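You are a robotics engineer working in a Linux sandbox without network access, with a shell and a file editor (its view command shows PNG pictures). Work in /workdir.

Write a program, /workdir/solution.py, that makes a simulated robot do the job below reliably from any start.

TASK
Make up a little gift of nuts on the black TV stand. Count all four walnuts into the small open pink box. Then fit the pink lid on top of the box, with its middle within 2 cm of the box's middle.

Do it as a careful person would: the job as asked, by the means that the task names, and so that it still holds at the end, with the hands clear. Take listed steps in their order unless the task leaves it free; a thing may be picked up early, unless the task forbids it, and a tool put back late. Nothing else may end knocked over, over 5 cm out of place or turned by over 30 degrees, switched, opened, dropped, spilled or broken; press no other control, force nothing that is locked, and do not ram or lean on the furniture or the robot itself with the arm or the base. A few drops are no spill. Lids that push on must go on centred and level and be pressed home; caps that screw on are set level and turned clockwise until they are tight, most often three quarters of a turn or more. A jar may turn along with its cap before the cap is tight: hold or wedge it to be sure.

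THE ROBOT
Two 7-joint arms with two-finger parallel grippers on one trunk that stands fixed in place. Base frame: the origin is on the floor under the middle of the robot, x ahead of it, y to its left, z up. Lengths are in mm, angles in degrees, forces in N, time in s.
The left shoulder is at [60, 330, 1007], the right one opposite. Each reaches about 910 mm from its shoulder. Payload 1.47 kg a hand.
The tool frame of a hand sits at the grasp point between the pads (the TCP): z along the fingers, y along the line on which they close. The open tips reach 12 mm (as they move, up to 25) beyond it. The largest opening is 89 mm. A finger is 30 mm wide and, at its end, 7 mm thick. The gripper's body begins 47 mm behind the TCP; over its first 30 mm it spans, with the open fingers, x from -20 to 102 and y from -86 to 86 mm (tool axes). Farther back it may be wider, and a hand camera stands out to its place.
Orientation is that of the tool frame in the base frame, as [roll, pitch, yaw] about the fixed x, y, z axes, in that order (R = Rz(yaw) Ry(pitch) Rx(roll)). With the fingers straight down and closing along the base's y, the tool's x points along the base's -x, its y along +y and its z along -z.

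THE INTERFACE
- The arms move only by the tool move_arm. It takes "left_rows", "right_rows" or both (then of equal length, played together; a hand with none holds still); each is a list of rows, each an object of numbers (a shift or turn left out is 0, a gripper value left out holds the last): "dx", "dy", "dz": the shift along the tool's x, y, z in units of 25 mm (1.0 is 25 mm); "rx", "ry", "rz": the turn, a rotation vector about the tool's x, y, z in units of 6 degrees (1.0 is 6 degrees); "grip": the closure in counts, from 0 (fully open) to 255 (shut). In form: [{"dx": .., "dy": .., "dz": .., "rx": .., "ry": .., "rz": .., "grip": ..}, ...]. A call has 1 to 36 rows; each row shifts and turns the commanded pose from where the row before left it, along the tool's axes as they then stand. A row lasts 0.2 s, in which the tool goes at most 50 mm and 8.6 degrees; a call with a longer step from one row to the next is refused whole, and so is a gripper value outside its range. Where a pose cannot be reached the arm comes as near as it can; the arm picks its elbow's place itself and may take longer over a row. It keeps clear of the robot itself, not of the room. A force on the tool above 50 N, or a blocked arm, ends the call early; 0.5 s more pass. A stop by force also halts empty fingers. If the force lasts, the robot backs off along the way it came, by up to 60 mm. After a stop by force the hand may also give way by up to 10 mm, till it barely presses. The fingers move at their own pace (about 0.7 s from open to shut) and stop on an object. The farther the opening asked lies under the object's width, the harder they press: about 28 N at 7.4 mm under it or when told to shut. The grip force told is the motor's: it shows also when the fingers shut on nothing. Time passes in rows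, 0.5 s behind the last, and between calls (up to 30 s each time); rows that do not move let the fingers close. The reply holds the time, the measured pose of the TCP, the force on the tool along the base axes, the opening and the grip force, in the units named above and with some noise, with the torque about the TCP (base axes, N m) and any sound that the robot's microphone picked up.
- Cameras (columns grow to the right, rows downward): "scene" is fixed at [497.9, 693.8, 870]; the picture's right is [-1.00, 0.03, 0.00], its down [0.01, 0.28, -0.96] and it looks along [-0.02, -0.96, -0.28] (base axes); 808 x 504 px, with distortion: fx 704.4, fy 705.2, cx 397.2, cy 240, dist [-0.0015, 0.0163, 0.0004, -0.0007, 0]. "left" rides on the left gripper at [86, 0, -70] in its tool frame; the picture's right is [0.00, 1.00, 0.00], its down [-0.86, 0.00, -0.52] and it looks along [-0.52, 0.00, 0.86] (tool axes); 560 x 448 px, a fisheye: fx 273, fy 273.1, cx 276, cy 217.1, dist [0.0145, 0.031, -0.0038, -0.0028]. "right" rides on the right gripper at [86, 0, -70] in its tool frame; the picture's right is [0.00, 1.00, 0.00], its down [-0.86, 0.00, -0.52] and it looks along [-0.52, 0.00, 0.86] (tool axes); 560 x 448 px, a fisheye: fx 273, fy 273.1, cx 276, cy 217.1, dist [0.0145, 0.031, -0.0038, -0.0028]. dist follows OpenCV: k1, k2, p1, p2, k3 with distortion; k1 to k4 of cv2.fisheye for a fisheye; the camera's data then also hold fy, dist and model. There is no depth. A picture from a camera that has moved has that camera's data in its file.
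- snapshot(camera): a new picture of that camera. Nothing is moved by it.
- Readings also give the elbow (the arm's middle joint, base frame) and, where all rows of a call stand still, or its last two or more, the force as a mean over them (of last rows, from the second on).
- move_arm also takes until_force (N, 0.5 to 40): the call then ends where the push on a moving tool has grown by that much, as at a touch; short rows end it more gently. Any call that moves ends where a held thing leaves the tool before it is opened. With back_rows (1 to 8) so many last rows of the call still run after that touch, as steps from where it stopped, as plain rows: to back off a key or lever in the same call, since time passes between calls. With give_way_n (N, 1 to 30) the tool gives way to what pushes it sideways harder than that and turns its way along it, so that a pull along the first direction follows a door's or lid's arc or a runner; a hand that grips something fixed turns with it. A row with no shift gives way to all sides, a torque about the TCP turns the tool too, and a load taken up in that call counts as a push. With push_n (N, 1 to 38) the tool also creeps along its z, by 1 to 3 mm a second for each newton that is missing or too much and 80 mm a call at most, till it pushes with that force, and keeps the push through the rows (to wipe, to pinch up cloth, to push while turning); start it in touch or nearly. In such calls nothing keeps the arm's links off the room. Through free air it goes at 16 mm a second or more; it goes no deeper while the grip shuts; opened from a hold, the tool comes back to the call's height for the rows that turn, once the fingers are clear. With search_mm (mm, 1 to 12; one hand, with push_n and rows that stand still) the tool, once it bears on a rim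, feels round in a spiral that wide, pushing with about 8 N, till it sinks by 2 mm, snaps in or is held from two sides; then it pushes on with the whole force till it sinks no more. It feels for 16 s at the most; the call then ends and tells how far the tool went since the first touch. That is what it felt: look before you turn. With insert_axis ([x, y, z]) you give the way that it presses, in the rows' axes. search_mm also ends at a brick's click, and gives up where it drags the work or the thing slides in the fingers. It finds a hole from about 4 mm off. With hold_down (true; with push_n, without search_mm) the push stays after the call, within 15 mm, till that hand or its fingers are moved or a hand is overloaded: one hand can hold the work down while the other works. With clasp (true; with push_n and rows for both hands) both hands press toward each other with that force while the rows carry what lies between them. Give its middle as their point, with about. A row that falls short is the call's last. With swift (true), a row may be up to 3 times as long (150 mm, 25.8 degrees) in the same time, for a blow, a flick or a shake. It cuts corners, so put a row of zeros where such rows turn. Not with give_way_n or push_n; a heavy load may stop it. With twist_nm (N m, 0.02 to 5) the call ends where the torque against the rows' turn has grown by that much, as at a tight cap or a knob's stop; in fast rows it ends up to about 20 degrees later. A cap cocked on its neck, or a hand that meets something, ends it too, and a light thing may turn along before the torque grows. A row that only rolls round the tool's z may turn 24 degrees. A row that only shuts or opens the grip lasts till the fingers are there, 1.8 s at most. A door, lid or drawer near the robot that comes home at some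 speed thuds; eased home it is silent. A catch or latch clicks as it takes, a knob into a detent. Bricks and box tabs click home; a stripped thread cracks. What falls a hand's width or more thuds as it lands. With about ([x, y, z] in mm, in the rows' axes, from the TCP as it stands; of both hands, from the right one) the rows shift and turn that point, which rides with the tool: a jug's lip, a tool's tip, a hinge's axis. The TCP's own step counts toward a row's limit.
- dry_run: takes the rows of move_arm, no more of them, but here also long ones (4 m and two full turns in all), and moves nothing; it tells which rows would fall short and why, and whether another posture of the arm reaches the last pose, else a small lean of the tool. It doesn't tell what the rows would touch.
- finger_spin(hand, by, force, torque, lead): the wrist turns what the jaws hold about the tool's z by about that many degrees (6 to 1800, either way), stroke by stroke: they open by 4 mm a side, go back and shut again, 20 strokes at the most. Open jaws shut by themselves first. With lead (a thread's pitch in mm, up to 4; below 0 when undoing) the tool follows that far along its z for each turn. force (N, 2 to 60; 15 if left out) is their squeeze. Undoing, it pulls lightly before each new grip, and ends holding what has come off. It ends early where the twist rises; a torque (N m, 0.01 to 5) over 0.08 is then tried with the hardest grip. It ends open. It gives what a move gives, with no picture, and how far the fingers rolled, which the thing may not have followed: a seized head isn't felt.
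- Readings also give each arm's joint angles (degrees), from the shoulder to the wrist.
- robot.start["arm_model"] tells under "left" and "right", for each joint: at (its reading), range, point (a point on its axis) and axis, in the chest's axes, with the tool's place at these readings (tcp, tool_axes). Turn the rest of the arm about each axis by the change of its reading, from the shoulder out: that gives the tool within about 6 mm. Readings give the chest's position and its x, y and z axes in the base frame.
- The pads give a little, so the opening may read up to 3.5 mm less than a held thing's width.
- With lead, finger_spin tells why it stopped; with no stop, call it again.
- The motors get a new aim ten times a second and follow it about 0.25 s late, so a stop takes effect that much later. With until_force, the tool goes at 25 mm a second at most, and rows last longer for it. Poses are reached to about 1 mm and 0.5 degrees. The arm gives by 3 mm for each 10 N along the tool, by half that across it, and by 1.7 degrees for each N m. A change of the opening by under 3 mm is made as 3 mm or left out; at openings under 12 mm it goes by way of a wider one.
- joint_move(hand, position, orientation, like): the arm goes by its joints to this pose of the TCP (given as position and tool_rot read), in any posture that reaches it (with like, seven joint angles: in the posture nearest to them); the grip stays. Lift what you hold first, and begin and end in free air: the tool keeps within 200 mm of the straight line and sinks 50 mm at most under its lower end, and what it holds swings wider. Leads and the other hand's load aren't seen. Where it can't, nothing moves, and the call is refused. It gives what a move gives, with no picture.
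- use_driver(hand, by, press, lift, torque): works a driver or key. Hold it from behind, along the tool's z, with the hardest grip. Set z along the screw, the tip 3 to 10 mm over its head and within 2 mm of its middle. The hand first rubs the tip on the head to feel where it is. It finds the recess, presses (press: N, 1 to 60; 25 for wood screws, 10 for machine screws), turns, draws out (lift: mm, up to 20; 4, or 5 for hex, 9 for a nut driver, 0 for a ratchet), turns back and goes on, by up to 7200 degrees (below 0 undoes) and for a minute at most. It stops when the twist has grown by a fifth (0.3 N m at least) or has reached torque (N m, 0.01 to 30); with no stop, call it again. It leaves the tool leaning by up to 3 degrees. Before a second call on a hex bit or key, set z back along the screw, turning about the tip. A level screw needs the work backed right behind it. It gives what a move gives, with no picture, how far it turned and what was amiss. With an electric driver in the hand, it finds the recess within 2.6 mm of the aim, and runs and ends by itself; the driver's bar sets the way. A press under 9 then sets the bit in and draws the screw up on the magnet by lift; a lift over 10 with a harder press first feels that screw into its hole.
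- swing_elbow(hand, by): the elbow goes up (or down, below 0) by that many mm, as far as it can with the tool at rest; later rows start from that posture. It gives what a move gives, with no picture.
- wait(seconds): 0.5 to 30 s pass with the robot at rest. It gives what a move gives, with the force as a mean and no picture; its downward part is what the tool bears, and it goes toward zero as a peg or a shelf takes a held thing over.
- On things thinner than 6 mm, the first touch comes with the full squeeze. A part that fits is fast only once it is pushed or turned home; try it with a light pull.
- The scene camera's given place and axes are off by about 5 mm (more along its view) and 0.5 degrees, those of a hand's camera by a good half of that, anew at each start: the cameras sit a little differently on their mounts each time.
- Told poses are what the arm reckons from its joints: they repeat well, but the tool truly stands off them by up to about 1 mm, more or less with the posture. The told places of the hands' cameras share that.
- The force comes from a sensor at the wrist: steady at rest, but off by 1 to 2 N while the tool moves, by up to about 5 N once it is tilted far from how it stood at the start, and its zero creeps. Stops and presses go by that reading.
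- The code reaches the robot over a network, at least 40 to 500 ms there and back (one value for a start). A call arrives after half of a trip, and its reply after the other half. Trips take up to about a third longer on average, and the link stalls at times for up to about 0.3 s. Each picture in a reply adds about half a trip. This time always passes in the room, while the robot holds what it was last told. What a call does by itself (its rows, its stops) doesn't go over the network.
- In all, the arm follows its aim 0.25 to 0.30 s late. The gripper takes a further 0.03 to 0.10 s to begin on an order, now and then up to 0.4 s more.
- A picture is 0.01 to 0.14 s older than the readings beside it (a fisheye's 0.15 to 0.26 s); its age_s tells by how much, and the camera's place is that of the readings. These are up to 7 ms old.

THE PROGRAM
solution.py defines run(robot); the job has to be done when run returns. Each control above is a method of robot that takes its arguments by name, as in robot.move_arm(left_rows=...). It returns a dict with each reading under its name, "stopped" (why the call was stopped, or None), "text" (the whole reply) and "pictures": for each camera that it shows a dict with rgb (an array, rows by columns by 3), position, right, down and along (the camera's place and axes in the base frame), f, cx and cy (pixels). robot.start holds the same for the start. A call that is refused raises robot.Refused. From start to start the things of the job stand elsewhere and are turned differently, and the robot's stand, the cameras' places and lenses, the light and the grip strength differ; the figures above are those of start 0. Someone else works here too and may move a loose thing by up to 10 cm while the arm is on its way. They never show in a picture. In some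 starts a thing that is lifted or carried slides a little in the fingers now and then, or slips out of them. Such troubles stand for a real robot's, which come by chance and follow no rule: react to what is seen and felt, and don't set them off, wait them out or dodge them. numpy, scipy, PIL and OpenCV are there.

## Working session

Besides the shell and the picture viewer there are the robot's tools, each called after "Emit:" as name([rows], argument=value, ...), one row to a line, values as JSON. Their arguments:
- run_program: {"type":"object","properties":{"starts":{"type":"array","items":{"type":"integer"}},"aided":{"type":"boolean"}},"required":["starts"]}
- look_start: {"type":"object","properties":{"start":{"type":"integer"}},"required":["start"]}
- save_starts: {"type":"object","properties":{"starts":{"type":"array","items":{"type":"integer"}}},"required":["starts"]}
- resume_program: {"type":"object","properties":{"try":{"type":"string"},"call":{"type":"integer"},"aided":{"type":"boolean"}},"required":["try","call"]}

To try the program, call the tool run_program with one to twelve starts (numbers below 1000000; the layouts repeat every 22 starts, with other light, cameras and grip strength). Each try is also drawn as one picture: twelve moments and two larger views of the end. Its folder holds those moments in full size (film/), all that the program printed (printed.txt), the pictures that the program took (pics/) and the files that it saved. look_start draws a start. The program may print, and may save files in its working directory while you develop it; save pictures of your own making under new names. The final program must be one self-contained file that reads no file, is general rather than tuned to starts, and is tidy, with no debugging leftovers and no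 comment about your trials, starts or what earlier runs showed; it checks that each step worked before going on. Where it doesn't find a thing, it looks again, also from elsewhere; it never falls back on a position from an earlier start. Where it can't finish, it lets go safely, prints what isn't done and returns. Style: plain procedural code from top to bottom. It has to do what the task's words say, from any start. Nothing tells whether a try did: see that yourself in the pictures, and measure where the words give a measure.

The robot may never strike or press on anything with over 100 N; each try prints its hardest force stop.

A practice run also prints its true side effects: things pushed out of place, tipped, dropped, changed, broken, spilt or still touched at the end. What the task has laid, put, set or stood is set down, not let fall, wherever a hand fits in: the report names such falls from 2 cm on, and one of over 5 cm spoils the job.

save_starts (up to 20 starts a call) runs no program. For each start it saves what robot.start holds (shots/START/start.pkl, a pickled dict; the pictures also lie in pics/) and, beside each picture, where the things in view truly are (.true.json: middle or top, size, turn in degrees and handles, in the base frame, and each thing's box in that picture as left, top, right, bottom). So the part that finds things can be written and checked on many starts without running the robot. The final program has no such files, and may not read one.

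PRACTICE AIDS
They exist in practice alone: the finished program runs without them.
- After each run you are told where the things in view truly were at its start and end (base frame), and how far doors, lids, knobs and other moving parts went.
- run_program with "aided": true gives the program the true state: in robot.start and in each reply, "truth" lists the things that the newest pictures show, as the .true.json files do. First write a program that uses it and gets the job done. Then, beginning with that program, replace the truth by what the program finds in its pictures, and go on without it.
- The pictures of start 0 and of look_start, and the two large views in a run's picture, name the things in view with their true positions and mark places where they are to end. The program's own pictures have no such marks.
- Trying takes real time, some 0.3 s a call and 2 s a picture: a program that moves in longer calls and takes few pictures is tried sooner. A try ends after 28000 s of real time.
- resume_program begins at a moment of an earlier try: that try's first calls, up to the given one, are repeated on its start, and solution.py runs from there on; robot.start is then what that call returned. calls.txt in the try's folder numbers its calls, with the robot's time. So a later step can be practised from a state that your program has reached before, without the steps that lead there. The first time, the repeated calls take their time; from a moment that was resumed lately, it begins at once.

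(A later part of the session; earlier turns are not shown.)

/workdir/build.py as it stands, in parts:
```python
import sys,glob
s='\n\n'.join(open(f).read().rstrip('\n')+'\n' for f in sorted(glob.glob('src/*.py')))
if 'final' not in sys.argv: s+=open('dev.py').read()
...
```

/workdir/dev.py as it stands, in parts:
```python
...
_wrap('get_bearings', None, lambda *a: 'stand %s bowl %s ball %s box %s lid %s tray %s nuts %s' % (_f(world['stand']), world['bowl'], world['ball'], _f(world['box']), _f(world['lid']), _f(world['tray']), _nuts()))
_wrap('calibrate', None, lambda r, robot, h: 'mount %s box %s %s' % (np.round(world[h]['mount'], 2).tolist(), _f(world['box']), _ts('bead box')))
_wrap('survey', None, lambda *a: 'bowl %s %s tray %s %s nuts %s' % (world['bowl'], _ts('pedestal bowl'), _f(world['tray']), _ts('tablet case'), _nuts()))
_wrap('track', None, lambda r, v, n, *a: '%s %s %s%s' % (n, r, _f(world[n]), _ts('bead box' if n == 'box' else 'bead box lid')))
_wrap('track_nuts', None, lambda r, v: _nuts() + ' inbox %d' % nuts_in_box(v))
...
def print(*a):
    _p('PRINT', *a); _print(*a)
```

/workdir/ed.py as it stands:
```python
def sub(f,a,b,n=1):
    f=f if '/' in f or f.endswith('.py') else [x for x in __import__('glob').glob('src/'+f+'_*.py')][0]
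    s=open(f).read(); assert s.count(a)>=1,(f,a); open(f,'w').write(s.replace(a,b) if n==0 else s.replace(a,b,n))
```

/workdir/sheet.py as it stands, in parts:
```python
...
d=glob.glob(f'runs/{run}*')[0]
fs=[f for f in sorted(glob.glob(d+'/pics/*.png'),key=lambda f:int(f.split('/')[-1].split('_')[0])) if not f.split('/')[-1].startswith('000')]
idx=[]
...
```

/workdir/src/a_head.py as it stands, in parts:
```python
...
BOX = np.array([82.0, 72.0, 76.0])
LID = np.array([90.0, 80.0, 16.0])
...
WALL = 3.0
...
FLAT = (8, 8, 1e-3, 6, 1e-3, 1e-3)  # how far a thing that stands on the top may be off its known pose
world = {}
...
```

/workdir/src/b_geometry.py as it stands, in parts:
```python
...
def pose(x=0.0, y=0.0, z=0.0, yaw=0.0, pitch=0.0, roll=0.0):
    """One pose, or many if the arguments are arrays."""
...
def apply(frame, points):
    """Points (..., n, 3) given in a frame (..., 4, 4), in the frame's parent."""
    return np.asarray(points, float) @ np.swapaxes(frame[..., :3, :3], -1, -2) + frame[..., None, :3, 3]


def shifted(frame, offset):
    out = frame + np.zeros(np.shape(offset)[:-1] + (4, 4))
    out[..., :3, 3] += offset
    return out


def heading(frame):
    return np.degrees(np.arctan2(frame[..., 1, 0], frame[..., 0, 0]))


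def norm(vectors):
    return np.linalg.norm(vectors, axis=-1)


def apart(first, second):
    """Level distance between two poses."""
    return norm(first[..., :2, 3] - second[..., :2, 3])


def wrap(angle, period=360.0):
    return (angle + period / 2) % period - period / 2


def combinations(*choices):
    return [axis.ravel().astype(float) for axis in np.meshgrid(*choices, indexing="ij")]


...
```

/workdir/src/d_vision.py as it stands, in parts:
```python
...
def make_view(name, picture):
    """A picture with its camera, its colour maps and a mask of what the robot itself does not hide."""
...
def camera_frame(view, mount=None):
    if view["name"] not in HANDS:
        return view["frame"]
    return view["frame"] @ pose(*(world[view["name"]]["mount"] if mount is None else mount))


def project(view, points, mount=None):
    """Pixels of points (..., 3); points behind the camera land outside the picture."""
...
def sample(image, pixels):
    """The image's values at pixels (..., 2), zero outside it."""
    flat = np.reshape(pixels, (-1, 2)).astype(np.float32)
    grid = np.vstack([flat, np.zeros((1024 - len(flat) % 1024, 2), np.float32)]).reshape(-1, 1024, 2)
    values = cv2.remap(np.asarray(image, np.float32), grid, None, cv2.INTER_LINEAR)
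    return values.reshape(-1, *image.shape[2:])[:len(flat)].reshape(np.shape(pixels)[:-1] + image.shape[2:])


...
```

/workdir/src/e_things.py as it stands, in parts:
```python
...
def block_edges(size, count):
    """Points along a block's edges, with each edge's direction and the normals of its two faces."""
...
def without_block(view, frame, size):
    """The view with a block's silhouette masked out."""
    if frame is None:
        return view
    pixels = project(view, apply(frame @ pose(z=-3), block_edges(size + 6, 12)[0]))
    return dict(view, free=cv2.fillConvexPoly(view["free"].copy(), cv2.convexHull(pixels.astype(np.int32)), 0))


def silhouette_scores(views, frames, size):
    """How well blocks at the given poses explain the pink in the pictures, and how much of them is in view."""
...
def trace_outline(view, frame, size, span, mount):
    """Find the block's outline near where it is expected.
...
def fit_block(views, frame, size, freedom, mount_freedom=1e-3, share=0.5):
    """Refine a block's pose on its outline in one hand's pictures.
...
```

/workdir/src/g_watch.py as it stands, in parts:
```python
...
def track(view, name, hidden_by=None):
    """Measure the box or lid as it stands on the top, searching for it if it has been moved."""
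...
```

```bash
cd /workdir && cat > ds.py <<'E'
import glob,pickle,json,sys,copy,numpy as np
from PIL import Image
exec('\n'.join(open(f).read() for f in sorted(glob.glob('src/*.py'))))
np.set_printoptions(suppress=True,precision=1,linewidth=200)
def files(d): return [f for f in sorted(glob.glob(d+'/pics/*.png'),key=lambda f:int(f.split('/')[-1].split('_')[0])) if not f.split('/')[-1].startswith('000')]
_W={}
def load(d,i):
    if d not in _W: _W[d]=(pickle.load(open(d+'/worlds.pkl','rb')),files(d))
    W,F=_W[d]; world.clear(); world.update(pickle.loads(W[i])); f=F[i]
    p=json.load(open(f[:-4]+'.json')); p['rgb']=np.array(Image.open(f).convert('RGB'))
    return make_view(f[:-4].split('_')[-1],p),p
def count(d): return len(pickle.load(open(d+'/worlds.pkl','rb')))
def truth(name): return [t for t in world['reading'].get('truth',[]) if t['name']==name]
def tpose(name):
    t=truth({'box':'bead box','lid':'bead box lid'}[name])
    return pose(*t[0]['centre'][:2],t[0]['centre'][2]-t[0]['size'][2]/2,t[0]['yaw']) if t else None
def draw(view,p,frame=None,size=None,label=''):
    im=(255*(p['rgb']/255.)**.8).astype(np.uint8); m=(im*.5).astype(np.uint8); m[view['pink']]=(255,120,160); m[view['tan']]=(220,200,0); m[view['free']==0,2]=160
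    if frame is not None:
        for q in project(view,apply(frame,block_edges(size,10)[0])): cv2.circle(m,tuple(q.astype(int).tolist()),1,(0,255,255),-1)
        for q in trace_outline(view,frame,size,3,None)[1]: cv2.circle(m,tuple(q.astype(int).tolist()),1,(0,255,0),-1)
    cv2.putText(im,label,(4,16),0,.5,(0,255,0),1)
    return np.hstack([im,m])
def sheet(ims,cols=2,scale=.85):
    ims=ims+[ims[0]*0]*(-len(ims)%cols); o=np.vstack([np.hstack(ims[i:i+cols]) for i in range(0,len(ims),cols)])
    Image.fromarray(cv2.resize(o,None,fx=scale,fy=scale,interpolation=cv2.INTER_AREA)).save('m1.png')
E
cat > t15.py <<'E'
from ds import *
ims=[]
for d,i in [('010_start11',22),('010_start0',7),('010_start2',1),('010_start2',15),('010_start2',26),('010_start2',31)]:
    v,p=load('runs/'+d,i); t=tpose('box'); v=without_block(v,world['lid'],LID)
    f,_,dbt=fit_block([v],world['box'],BOX,FLAT); sc,seen=silhouette_scores([v],f[None],BOX); tr=trace_outline(v,f,BOX,3,None)
    print(d,i,apart(f,t).round(1),dbt,sc.round(2),seen.round(2),len(tr[0]),tr[3]); ims.append(draw(v,p,f,BOX,d+' %d'%i))
sheet(ims)
E
python t15.py; grep -B1 "track box F" runs/010_start2/log.txt | grep -o "look #[0-9]*" | tr '\n' ' '
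```

```text
010_start11 22 0.8 [0.1 0.2 0.  0.5 0.  0. ] [0.3] [0.7] 53 92
010_start0 7 2.0 [inf inf inf inf inf inf] [0.4] [0.8] 49 97
look #0 look #10 look #14 look #17 look #18 look #22 look #23 look #25 look #28 look #29 look #31 look #33 look #35 look #36 look #38 look #40 look #42 look #44 look #46 look #48 look #49 look #53 look #54 look #56 look #58 look #62 Traceback (most recent call last):
  File "/workdir/t15.py", line 5, in <module>
    f,_,dbt=fit_block([v],world['box'],BOX,FLAT); sc,seen=silhouette_scores([v],f[None],BOX); tr=trace_outline(v,f,BOX,3,None)
            ~~~~~~~~~^^^^^^^^^^^^^^^^^^^^^^^^^^^
  File "<string>", line 893, in fit_block
ValueError: matmul: Input operand 0 does not have enough dimensions (has 0, gufunc core with signature (n?,k),(k,m?)->(n?,m?) requires 1)
```

View /workdir/m1.png

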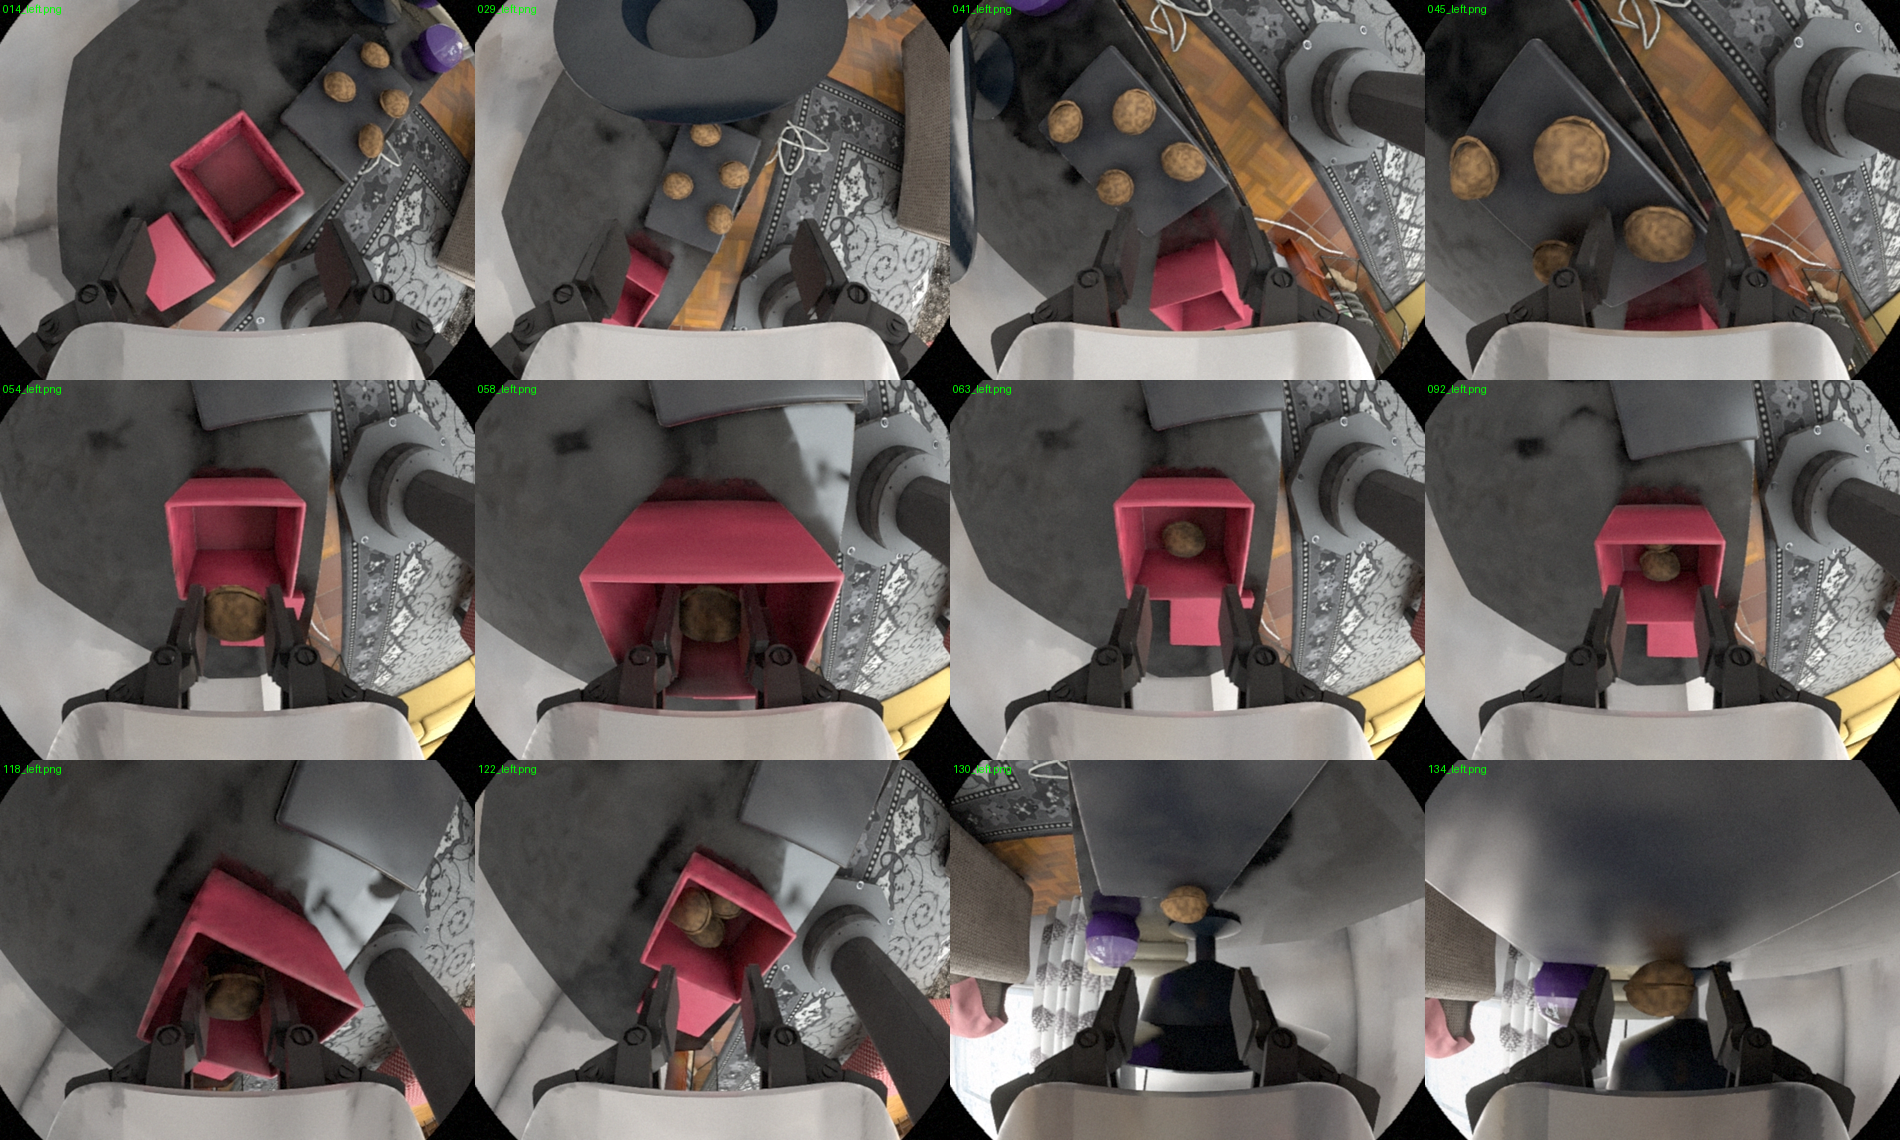

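```bash
cd /workdir && sed -i "s/('010_start2',1),('010_start2',15),('010_start2',26),('010_start2',31)/('010_start2',0),('010_start2',14),('010_start2',17),('010_start2',29)/" t15.py && python t15.py
```

```text
010_start11 22 0.8 [0.1 0.2 0.  0.5 0.  0. ] [0.3] [0.7] 53 92
010_start0 7 2.0 [inf inf inf inf inf inf] [0.4] [0.8] 49 97
010_start2 0 2.6 [0.1 0.2 0.  0.3 0.  0. ] [0.5] [1.] 86 86
010_start2 14 1.0 [inf inf inf inf inf inf] [0.] [0.] 0 0
010_start2 17 1.1 [0.1 0.1 0.  0.2 0.  0. ] [0.3] [0.6] 56 56
010_start2 29 0.4 [0.2 0.1 0.  0.3 0.  0. ] [0.3] [0.6] 46 46
```

View /workdir/m1.png

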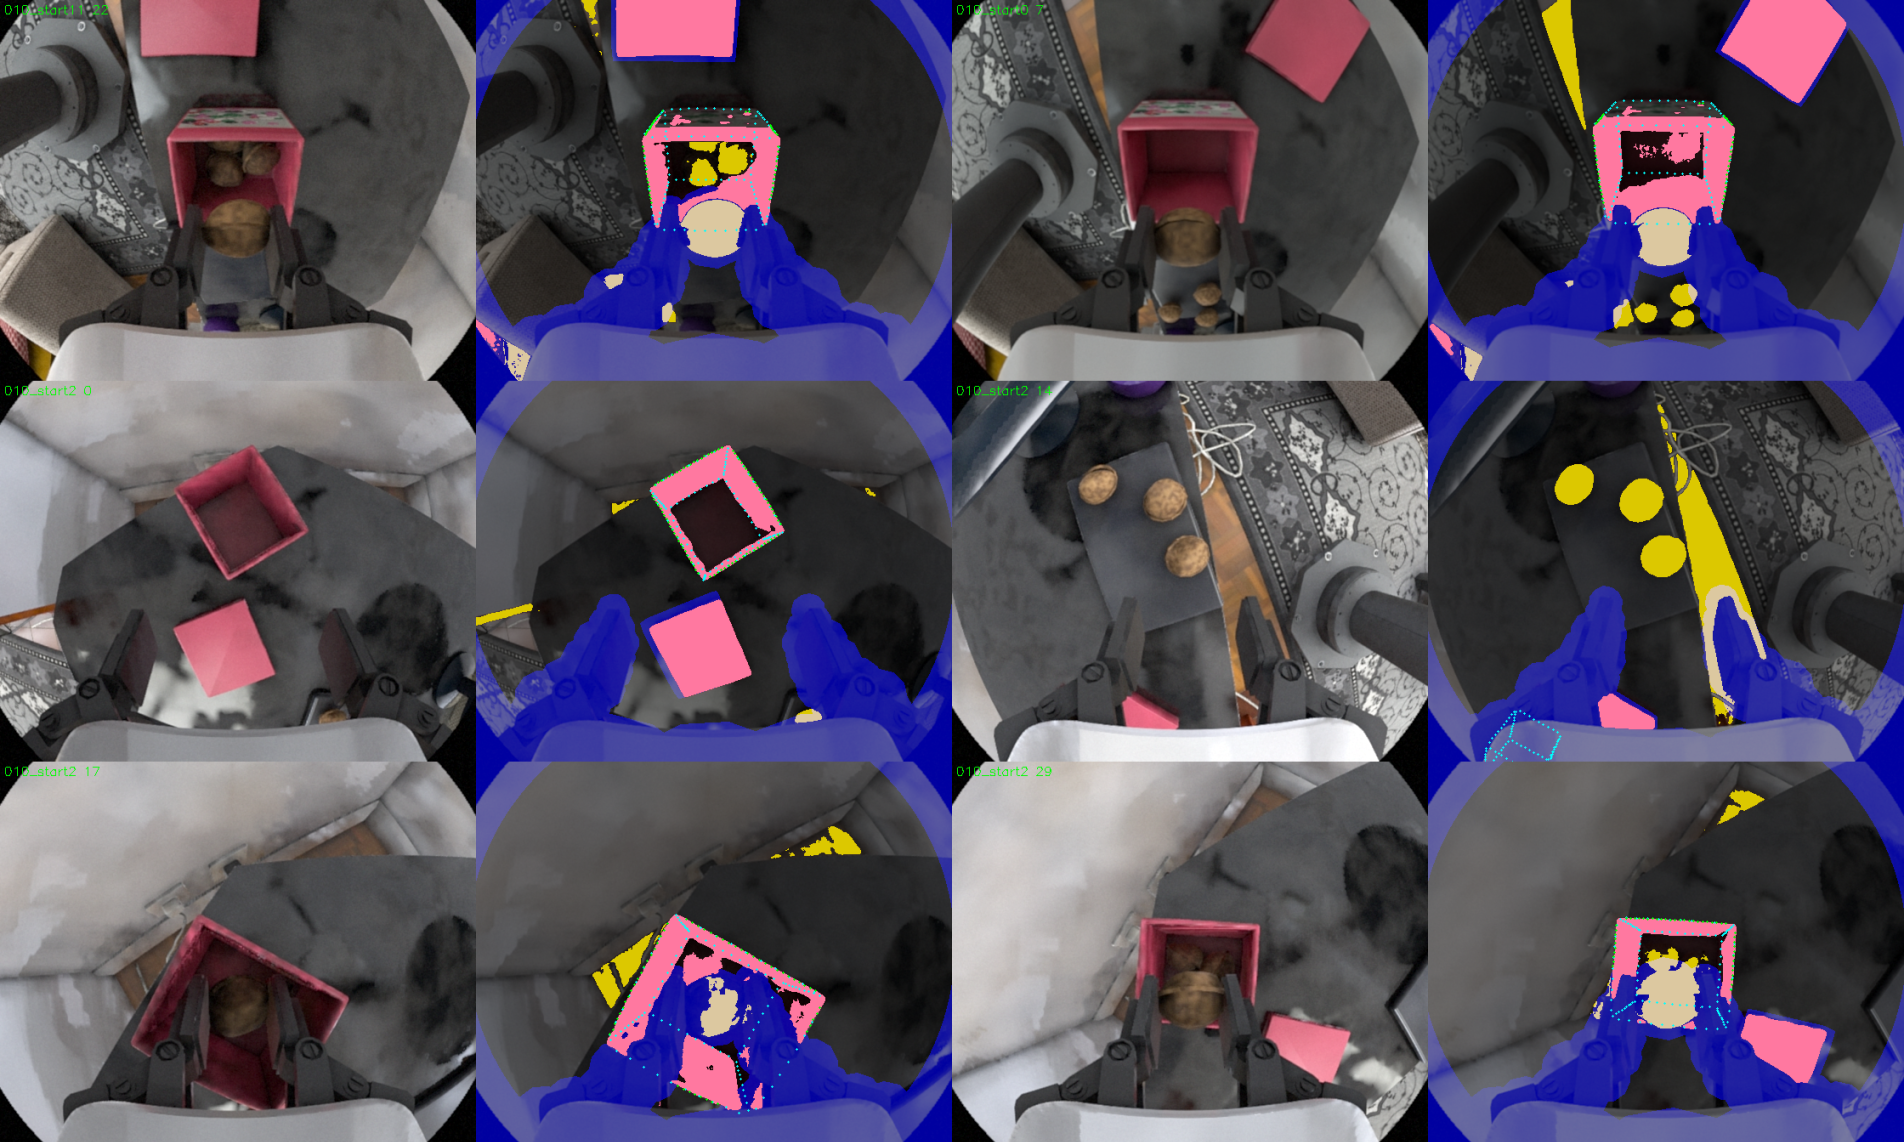

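```bash
cd /workdir && python - <<'E'
from ed import sub
sub('e','''def hits_block(''','''def rim_edges(count):
    """The inner edges of the box's rim, in the form of block_edges."""
    points, along, first, second = block_edges(BOX - (2 * WALL, 2 * WALL, 0), count)
    top = points[:, 2] > BOX[2] - 1
    inward = -(first + second)[top] * (1, 1, 0)
    return points[top], along[top], 0 * inward + (0, 0, 1), inward


def hits_block(''')
sub('e','''    x, y = combinations((-0.25, 0.25), (-0.25, 0.25))
    inner = np.vstack([points - 4 * (first + second), np.stack([x, y, 0 * x + 1], 1) * size])
    outer = points + 5 * (first + second)
    score, seen = np.zeros(len(frames)), np.zeros(len(frames))
    for view in views:
        vote = np.dstack([(2 * view["pink"] - 1) * view["free"], view["free"]])
        beside = ~hits_block(frames, size + (4, 4, 2), camera_frame(view)[:3, 3], outer)
        within = sample(vote, project(view, apply(frames, inner))).mean(1)
        around = (sample(vote, project(view, apply(frames, outer))) * beside[..., None]).sum(1)
        around /= np.maximum(beside.sum(1), 1)[:, None]
''','''    x, y = combinations((-0.25, 0.25), (-0.25, 0.25))
    inner = np.vstack([points - 3 * (first + second), np.stack([x, y, 0 * x + 1], 1) * size])
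    outer = points + 5 * (first + second)
    score, seen = np.zeros(len(frames)), np.zeros(len(frames))
    for view in views:
        eye = camera_frame(view)[:3, 3]
        vote = np.dstack([(2 * view["pink"] - 1) * view["free"], view["free"]])
        beside = ~hits_block(frames, size + (4, 4, 2), eye, outer)
        lit = np.ones((len(frames), len(inner)), bool)
        if size is BOX:
            lit &= ~hits_block(shifted(frames, (0, 0, BOX[2])), BOX * (0.9, 0.9, 0.01), eye, inner - (0, 0, BOX[2]))
            lit |= np.abs(inner[:, 2] - BOX[2] + 3) < 1
        within, around = ((sample(vote, project(view, apply(frames, spots))) * used[..., None]).sum(1)
                          / np.maximum(used.sum(1), 1)[:, None] for spots, used in ((inner, lit), (outer, beside)))
''')
sub('e','''    points, along, first, second = block_edges(size, 22)
''','''    edges = zip(block_edges(size, 22), rim_edges(22)) if size is BOX else zip(block_edges(size, 22))
    points, along, first, second = map(np.vstack, edges)
''')
sub('e','''    return points[good], found[good], normals[good], tried.sum()
''','''    if size is BOX:  # the label may hide a lower edge, and the inner rim may not stand out
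        x, y, z = np.abs(points.T)
        tried &= good | ~((z < 1) & (x > size[0] / 2 - 1) | (x < size[0] / 2 - 1) & (y < size[1] / 2 - 1))
    return points[good], found[good], normals[good], tried.sum()
''')
E
cat > t16.py <<'E'
from ds import *
import time
R=np.random.default_rng(1); ims=[]
def err(f,t): return apart(f,t),abs(wrap(heading(f)-heading(t),180))
def job(d):
  out=[]
  for i in range(count(d)):
    v,p=load(d,i); h=v['name']
    if not world[h]['calibrated']: continue
    for name,size in(('box',BOX),('lid',LID)):
        t=tpose(name)
        if t is None or t[2,3]>465 or world[name] is None or (world['lid'] is None or world['lid'][2,3]>470): continue
        b,l=world['box'],world['lid']
        vis=silhouette_scores([without_block(v,l if name=='box' else b,LID if name=='box' else BOX)],t[None],size)
        if vis[1][0]<.3: continue
        ok=track(v,name); e=err(world[name],t); rng_=norm(v['frame'][:3,3]-t[:3,3])
        a=R.uniform(0,7); r=R.uniform(8,70); world[name]=t@pose(r*np.cos(a),r*np.sin(a),0,R.choice([0,0,20]))
        ok2=track(v,name); e2=err(world[name],t); world['box'],world['lid']=b,l
        out.append((d,i,name,vis[0][0]/vis[1][0],vis[1][0],rng_,ok,*e,ok2,*e2))
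  return out
from multiprocessing import Pool
res=sum(Pool(2).map(job,sum([glob.glob('runs/%s*'%a) for a in sys.argv[1:]],[])),[])
for r in res:
    if (not r[6] and r[4]>.45) or (r[6] and (r[7]>3 or r[8]>2.5)) or (r[9] and (r[10]>3.5 or r[11]>3)) or (not r[9] and r[4]>.55): print('%s %d %s sc %.2f seen %.2f rng %.0f | %d %.1f %.1f | %d %.1f %.1f'%r)
print(len(res),'ok',np.mean([r[6] for r in res]),np.mean([r[9] for r in res]),'median err',np.median([r[7] for r in res if r[6]]),'score pct',np.round(100*np.percentile([r[3] for r in res],[1,5,20,50])))
E
time python t16.py 010
```

```text
runs/010_start2 5 box sc 1.00 seen 0.50 rng 458 | 1 2.0 0.4 | 1 4.9 89.5
runs/010_start2 6 box sc 0.98 seen 0.96 rng 483 | 1 3.2 1.3 | 1 3.0 1.3
runs/010_start2 7 box sc 1.00 seen 0.90 rng 356 | 1 4.6 0.9 | 1 4.6 0.9
runs/010_start2 8 lid sc 0.81 seen 0.40 rng 190 | 1 4.1 1.0 | 1 4.1 1.0
runs/010_start2 10 box sc 0.67 seen 0.65 rng 178 | 1 1.2 0.5 | 0 67.6 0.0
runs/010_start2 10 lid sc 1.00 seen 0.32 rng 227 | 1 5.9 1.2 | 0 41.6 20.0
runs/010_start2 12 box sc 0.90 seen 0.68 rng 175 | 1 1.2 0.5 | 0 46.0 0.0
runs/010_start2 16 box sc 1.00 seen 0.64 rng 237 | 1 1.0 0.4 | 1 7.4 89.5
runs/010_start2 17 box sc 1.00 seen 0.68 rng 182 | 1 1.1 0.2 | 0 60.1 0.0
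runs/010_start2 18 box sc 1.00 seen 0.65 rng 236 | 1 1.0 0.2 | 0 39.7 20.0
runs/010_start2 20 box sc 1.00 seen 0.64 rng 236 | 1 1.0 0.2 | 0 56.8 20.0
runs/010_start2 21 box sc 1.00 seen 0.68 rng 183 | 1 1.2 0.2 | 0 19.9 0.0
runs/010_start2 22 box sc 1.00 seen 0.69 rng 237 | 1 0.4 0.6 | 0 61.0 20.0
runs/010_start2 27 box sc 1.00 seen 0.57 rng 232 | 1 0.5 0.4 | 0 67.7 0.0
runs/010_start2 28 box sc 0.70 seen 0.68 rng 178 | 1 0.7 0.4 | 0 44.5 20.0
runs/010_start2 29 box sc 1.00 seen 0.57 rng 232 | 1 0.4 0.2 | 0 49.8 0.0
runs/010_start2 31 box sc 1.00 seen 0.58 rng 232 | 1 0.5 0.3 | 0 59.5 20.0
runs/010_start2 33 box sc 1.00 seen 0.57 rng 232 | 1 0.4 0.4 | 0 19.1 0.0
runs/010_start2 38 box sc 1.00 seen 0.57 rng 232 | 1 0.7 0.3 | 0 53.0 0.0
runs/010_start2 39 box sc 0.98 seen 0.90 rng 301 | 1 0.4 0.1 | 1 7.3 89.8
runs/010_start2 40 box sc 1.00 seen 0.57 rng 232 | 1 0.4 0.2 | 0 41.7 20.0
runs/010_start2 42 box sc 1.00 seen 0.58 rng 232 | 1 0.6 0.4 | 0 51.3 0.0
runs/010_start2 43 box sc 0.98 seen 0.91 rng 301 | 1 0.8 0.1 | 1 7.7 90.0
runs/010_start2 44 box sc 1.00 seen 0.57 rng 232 | 1 0.5 0.5 | 0 60.1 20.0
runs/010_start2 44 lid sc 0.98 seen 0.46 rng 267 | 1 2.9 0.4 | 1 9.7 89.5
runs/010_start2 46 box sc 1.00 seen 0.56 rng 232 | 1 0.5 0.3 | 0 27.5 0.0
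runs/010_start2 47 box sc 0.99 seen 0.92 rng 300 | 1 0.5 0.1 | 1 7.3 89.9
runs/010_start2 51 box sc 1.00 seen 0.55 rng 232 | 1 0.3 0.3 | 0 45.0 0.0
runs/010_start2 52 box sc 0.92 seen 0.67 rng 179 | 1 0.6 0.4 | 1 7.1 89.7
runs/010_start2 53 box sc 1.00 seen 0.58 rng 233 | 1 0.3 0.4 | 0 39.4 0.0
runs/010_start3 4 lid sc 0.98 seen 0.73 rng 508 | 1 18.0 1.6 | 1 1.1 0.8
runs/010_start3 7 lid sc 0.86 seen 0.44 rng 287 | 1 9.1 0.4 | 1 9.0 0.3
runs/010_start3 8 box sc 0.46 seen 0.75 rng 164 | 0 0.1 0.0 | 0 16.3 0.0
runs/010_start3 9 lid sc 0.88 seen 0.44 rng 288 | 1 8.9 0.2 | 1 8.9 0.1
runs/010_start3 10 box sc 0.51 seen 0.75 rng 164 | 0 0.2 0.1 | 0 67.6 0.0
runs/010_start3 11 lid sc 0.80 seen 0.45 rng 288 | 1 9.2 0.3 | 1 9.2 0.2
runs/010_start3 12 box sc 0.46 seen 0.75 rng 164 | 0 0.2 0.2 | 0 15.2 0.0
runs/010_start3 13 box sc 1.00 seen 0.80 rng 228 | 1 0.7 0.3 | 0 46.0 0.0
runs/010_start3 13 lid sc 0.81 seen 0.44 rng 287 | 1 8.9 0.0 | 1 8.8 0.3
runs/010_start3 17 box sc 0.96 seen 0.69 rng 141 | 1 2.0 0.3 | 0 39.7 20.0
runs/010_start3 22 lid sc 0.95 seen 0.41 rng 146 | 1 3.2 0.6 | 0 59.8 0.0
runs/010_start3 27 box sc 1.00 seen 0.77 rng 170 | 1 1.9 0.3 | 0 49.8 0.0
runs/010_start3 33 box sc 1.00 seen 0.52 rng 255 | 1 1.2 0.2 | 1 7.2 87.6
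runs/010_start0 3 lid sc 1.00 seen 0.86 rng 470 | 1 3.7 0.8 | 1 3.8 1.0
runs/010_start0 7 box sc 0.53 seen 0.79 rng 215 | 1 1.3 0.4 | 1 16.1 0.0
runs/010_start0 9 box sc 0.54 seen 0.80 rng 215 | 1 1.4 0.2 | 1 16.9 0.1
runs/010_start0 11 box sc 0.53 seen 0.79 rng 214 | 1 1.4 0.1 | 1 16.8 0.0
runs/010_start0 13 box sc 0.55 seen 0.79 rng 215 | 1 1.1 0.1 | 1 16.3 0.0
runs/010_start0 15 box sc 0.54 seen 0.80 rng 215 | 1 1.3 0.2 | 1 16.7 0.1
runs/010_start0 20 box sc 0.53 seen 0.79 rng 214 | 1 1.5 0.3 | 1 16.7 0.0
runs/010_start0 24 box sc 0.56 seen 0.79 rng 215 | 1 1.3 0.2 | 1 16.3 0.1
runs/010_start0 25 box sc 1.00 seen 0.66 rng 301 | 1 0.4 0.2 | 1 7.3 89.8
runs/010_start0 26 box sc 0.55 seen 0.79 rng 214 | 1 1.1 0.1 | 1 16.6 0.1
runs/010_start0 28 box sc 0.58 seen 0.81 rng 215 | 1 1.2 0.2 | 1 16.3 0.0
runs/010_start0 33 box sc 0.53 seen 0.80 rng 215 | 1 1.4 0.3 | 1 16.6 0.1
runs/010_start0 35 box sc 0.53 seen 0.79 rng 215 | 1 1.4 0.1 | 1 16.8 0.0
runs/010_start0 37 box sc 0.54 seen 0.81 rng 214 | 1 1.5 0.2 | 1 16.9 0.0
runs/010_start0 39 box sc 0.56 seen 0.81 rng 215 | 1 1.3 0.3 | 1 16.7 0.0
runs/010_start0 41 box sc 0.53 seen 0.79 rng 215 | 1 1.3 0.0 | 1 17.0 0.2
runs/010_start0 42 box sc 1.00 seen 0.66 rng 301 | 1 0.5 0.2 | 1 7.5 89.8
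runs/010_start0 46 box sc 0.54 seen 0.79 rng 214 | 1 1.3 0.3 | 1 16.7 0.0
runs/010_start0 48 box sc 0.53 seen 0.80 rng 215 | 1 1.2 0.3 | 1 16.2 0.2
runs/010_start0 50 box sc 0.54 seen 0.79 rng 214 | 1 1.2 0.2 | 1 16.4 0.0
runs/010_start0 52 box sc 0.54 seen 0.81 rng 214 | 1 1.5 0.4 | 1 16.0 0.1
runs/010_start0 54 box sc 0.55 seen 0.81 rng 214 | 1 1.3 0.3 | 1 16.1 0.1
runs/010_start11 8 box sc 0.96 seen 0.74 rng 146 | 1 2.3 0.4 | 0 60.2 0.0
runs/010_start11 11 box sc 0.96 seen 0.32 rng 174 | 1 4.8 1.2 | 0 69.3 20.0
runs/010_start11 12 box sc 0.98 seen 0.72 rng 222 | 1 1.8 0.1 | 0 30.3 20.0
runs/010_start11 13 box sc 1.00 seen 0.53 rng 158 | 1 2.3 0.4 | 1 18.7 55.7
runs/010_start11 15 box sc 0.94 seen 0.94 rng 318 | 1 4.1 1.1 | 1 4.1 1.1
runs/010_start11 16 box sc 0.70 seen 0.60 rng 266 | 0 4.0 0.9 | 0 35.5 20.0
runs/010_start11 18 box sc 1.00 seen 0.78 rng 162 | 1 1.9 0.2 | 0 69.9 0.0
runs/010_start11 19 box sc 1.00 seen 0.86 rng 217 | 1 1.5 0.0 | 0 45.6 0.0
runs/010_start11 22 box sc 0.62 seen 0.75 rng 217 | 1 0.7 0.3 | 0 47.1 0.0
runs/010_start11 23 box sc 1.00 seen 0.67 rng 301 | 1 1.5 0.0 | 0 31.1 20.0
runs/010_start11 23 lid sc 0.99 seen 1.00 rng 325 | 1 3.1 0.3 | 1 2.7 0.2
runs/010_start11 24 box sc 0.62 seen 0.74 rng 218 | 1 0.5 0.2 | 0 32.0 20.0
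runs/010_start11 25 box sc 1.00 seen 0.67 rng 301 | 1 1.8 0.2 | 0 45.3 0.0
runs/010_start11 26 box sc 0.61 seen 0.74 rng 218 | 1 0.7 0.3 | 0 67.7 0.0
runs/010_start11 28 box sc 0.61 seen 0.75 rng 218 | 1 0.6 0.2 | 0 67.0 20.0
runs/010_start11 29 box sc 1.00 seen 0.64 rng 300 | 1 1.4 0.4 | 0 25.1 0.0
runs/010_start11 30 box sc 0.59 seen 0.75 rng 217 | 1 0.6 0.2 | 0 41.3 0.0
runs/010_start11 31 box sc 1.00 seen 0.69 rng 301 | 1 1.5 0.2 | 0 49.6 0.0
runs/010_start11 35 box sc 0.60 seen 0.75 rng 217 | 1 0.7 0.2 | 0 30.3 0.0
runs/010_start11 36 box sc 1.00 seen 0.67 rng 300 | 1 1.7 0.3 | 0 25.9 0.0
runs/010_start11 37 box sc 0.59 seen 0.75 rng 218 | 1 0.6 0.2 | 0 10.1 0.0
runs/010_start11 39 box sc 0.61 seen 0.74 rng 217 | 1 0.6 0.1 | 0 62.8 0.0
runs/010_start11 40 box sc 1.00 seen 0.67 rng 301 | 1 1.6 0.1 | 0 13.8 0.0
runs/010_start11 41 box sc 0.60 seen 0.75 rng 218 | 1 0.6 0.0 | 0 32.0 0.0
runs/010_start11 42 box sc 1.00 seen 0.67 rng 301 | 1 1.5 0.3 | 0 65.5 0.0
runs/010_start11 43 box sc 0.61 seen 0.75 rng 218 | 1 0.4 0.1 | 0 13.7 20.0
runs/010_start11 44 box sc 1.00 seen 0.65 rng 301 | 1 1.8 0.2 | 0 56.8 0.0
runs/010_start11 48 box sc 0.59 seen 0.74 rng 217 | 1 0.5 0.1 | 0 9.5 0.0
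runs/010_start11 49 box sc 1.00 seen 0.67 rng 301 | 1 1.6 0.4 | 0 29.7 20.0
runs/010_start11 49 lid sc 0.99 seen 1.00 rng 325 | 1 3.3 0.0 | 1 3.7 0.3
runs/010_start11 50 box sc 0.61 seen 0.74 rng 217 | 1 0.4 0.4 | 0 42.1 0.0
runs/010_start11 51 box sc 1.00 seen 0.69 rng 301 | 1 1.6 0.2 | 0 67.9 0.0
runs/010_start11 52 box sc 0.62 seen 0.75 rng 218 | 1 0.4 0.0 | 0 42.8 0.0
runs/010_start11 53 box sc 1.00 seen 0.64 rng 301 | 1 1.5 0.1 | 0 48.2 0.0
runs/010_start11 54 box sc 0.59 seen 0.75 rng 217 | 1 0.6 0.2 | 0 16.5 20.0
runs/010_start11 55 box sc 1.00 seen 0.66 rng 301 | 1 1.7 0.2 | 0 47.7 0.0
runs/010_start11 55 lid sc 0.94 seen 1.00 rng 325 | 1 4.0 0.2 | 1 4.0 0.2
runs/010_start11 56 box sc 0.61 seen 0.75 rng 217 | 1 0.5 0.2 | 0 43.7 0.0
runs/010_start11 57 box sc 1.00 seen 0.66 rng 301 | 1 1.5 0.3 | 0 54.2 20.0
runs/010_start11 61 box sc 0.60 seen 0.75 rng 218 | 1 0.6 0.1 | 0 46.9 0.0
runs/010_start11 62 box sc 1.00 seen 0.64 rng 301 | 1 1.5 0.3 | 0 37.7 0.0
runs/010_start11 63 box sc 0.59 seen 0.74 rng 217 | 1 0.5 0.2 | 0 64.6 0.0
runs/010_start11 64 box sc 1.00 seen 0.64 rng 301 | 1 1.6 0.1 | 0 31.3 0.0
runs/010_start11 65 box sc 0.59 seen 0.75 rng 217 | 1 0.8 0.1 | 0 11.2 0.0
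runs/010_start11 66 box sc 1.00 seen 0.64 rng 301 | 1 1.4 0.2 | 0 18.0 0.0
runs/010_start11 67 box sc 0.62 seen 0.74 rng 217 | 1 0.6 0.0 | 0 49.9 20.0
runs/010_start11 68 box sc 1.00 seen 0.66 rng 301 | 1 1.7 0.0 | 0 15.6 0.0
runs/010_start11 68 lid sc 0.99 seen 1.00 rng 325 | 1 4.4 0.4 | 1 4.4 0.4
runs/010_start11 69 box sc 0.62 seen 0.75 rng 217 | 1 0.5 0.2 | 0 66.6 0.0
runs/010_start11 70 box sc 1.00 seen 0.64 rng 301 | 1 1.4 0.0 | 0 31.9 0.0
290 ok 0.9517241379310345 0.6724137931034483 median err 1.1967413420617299 score pct [ 52.  54.  90. 100.]
real	0m33.450s
user	1m1.936s
sys	0m0.605s
```

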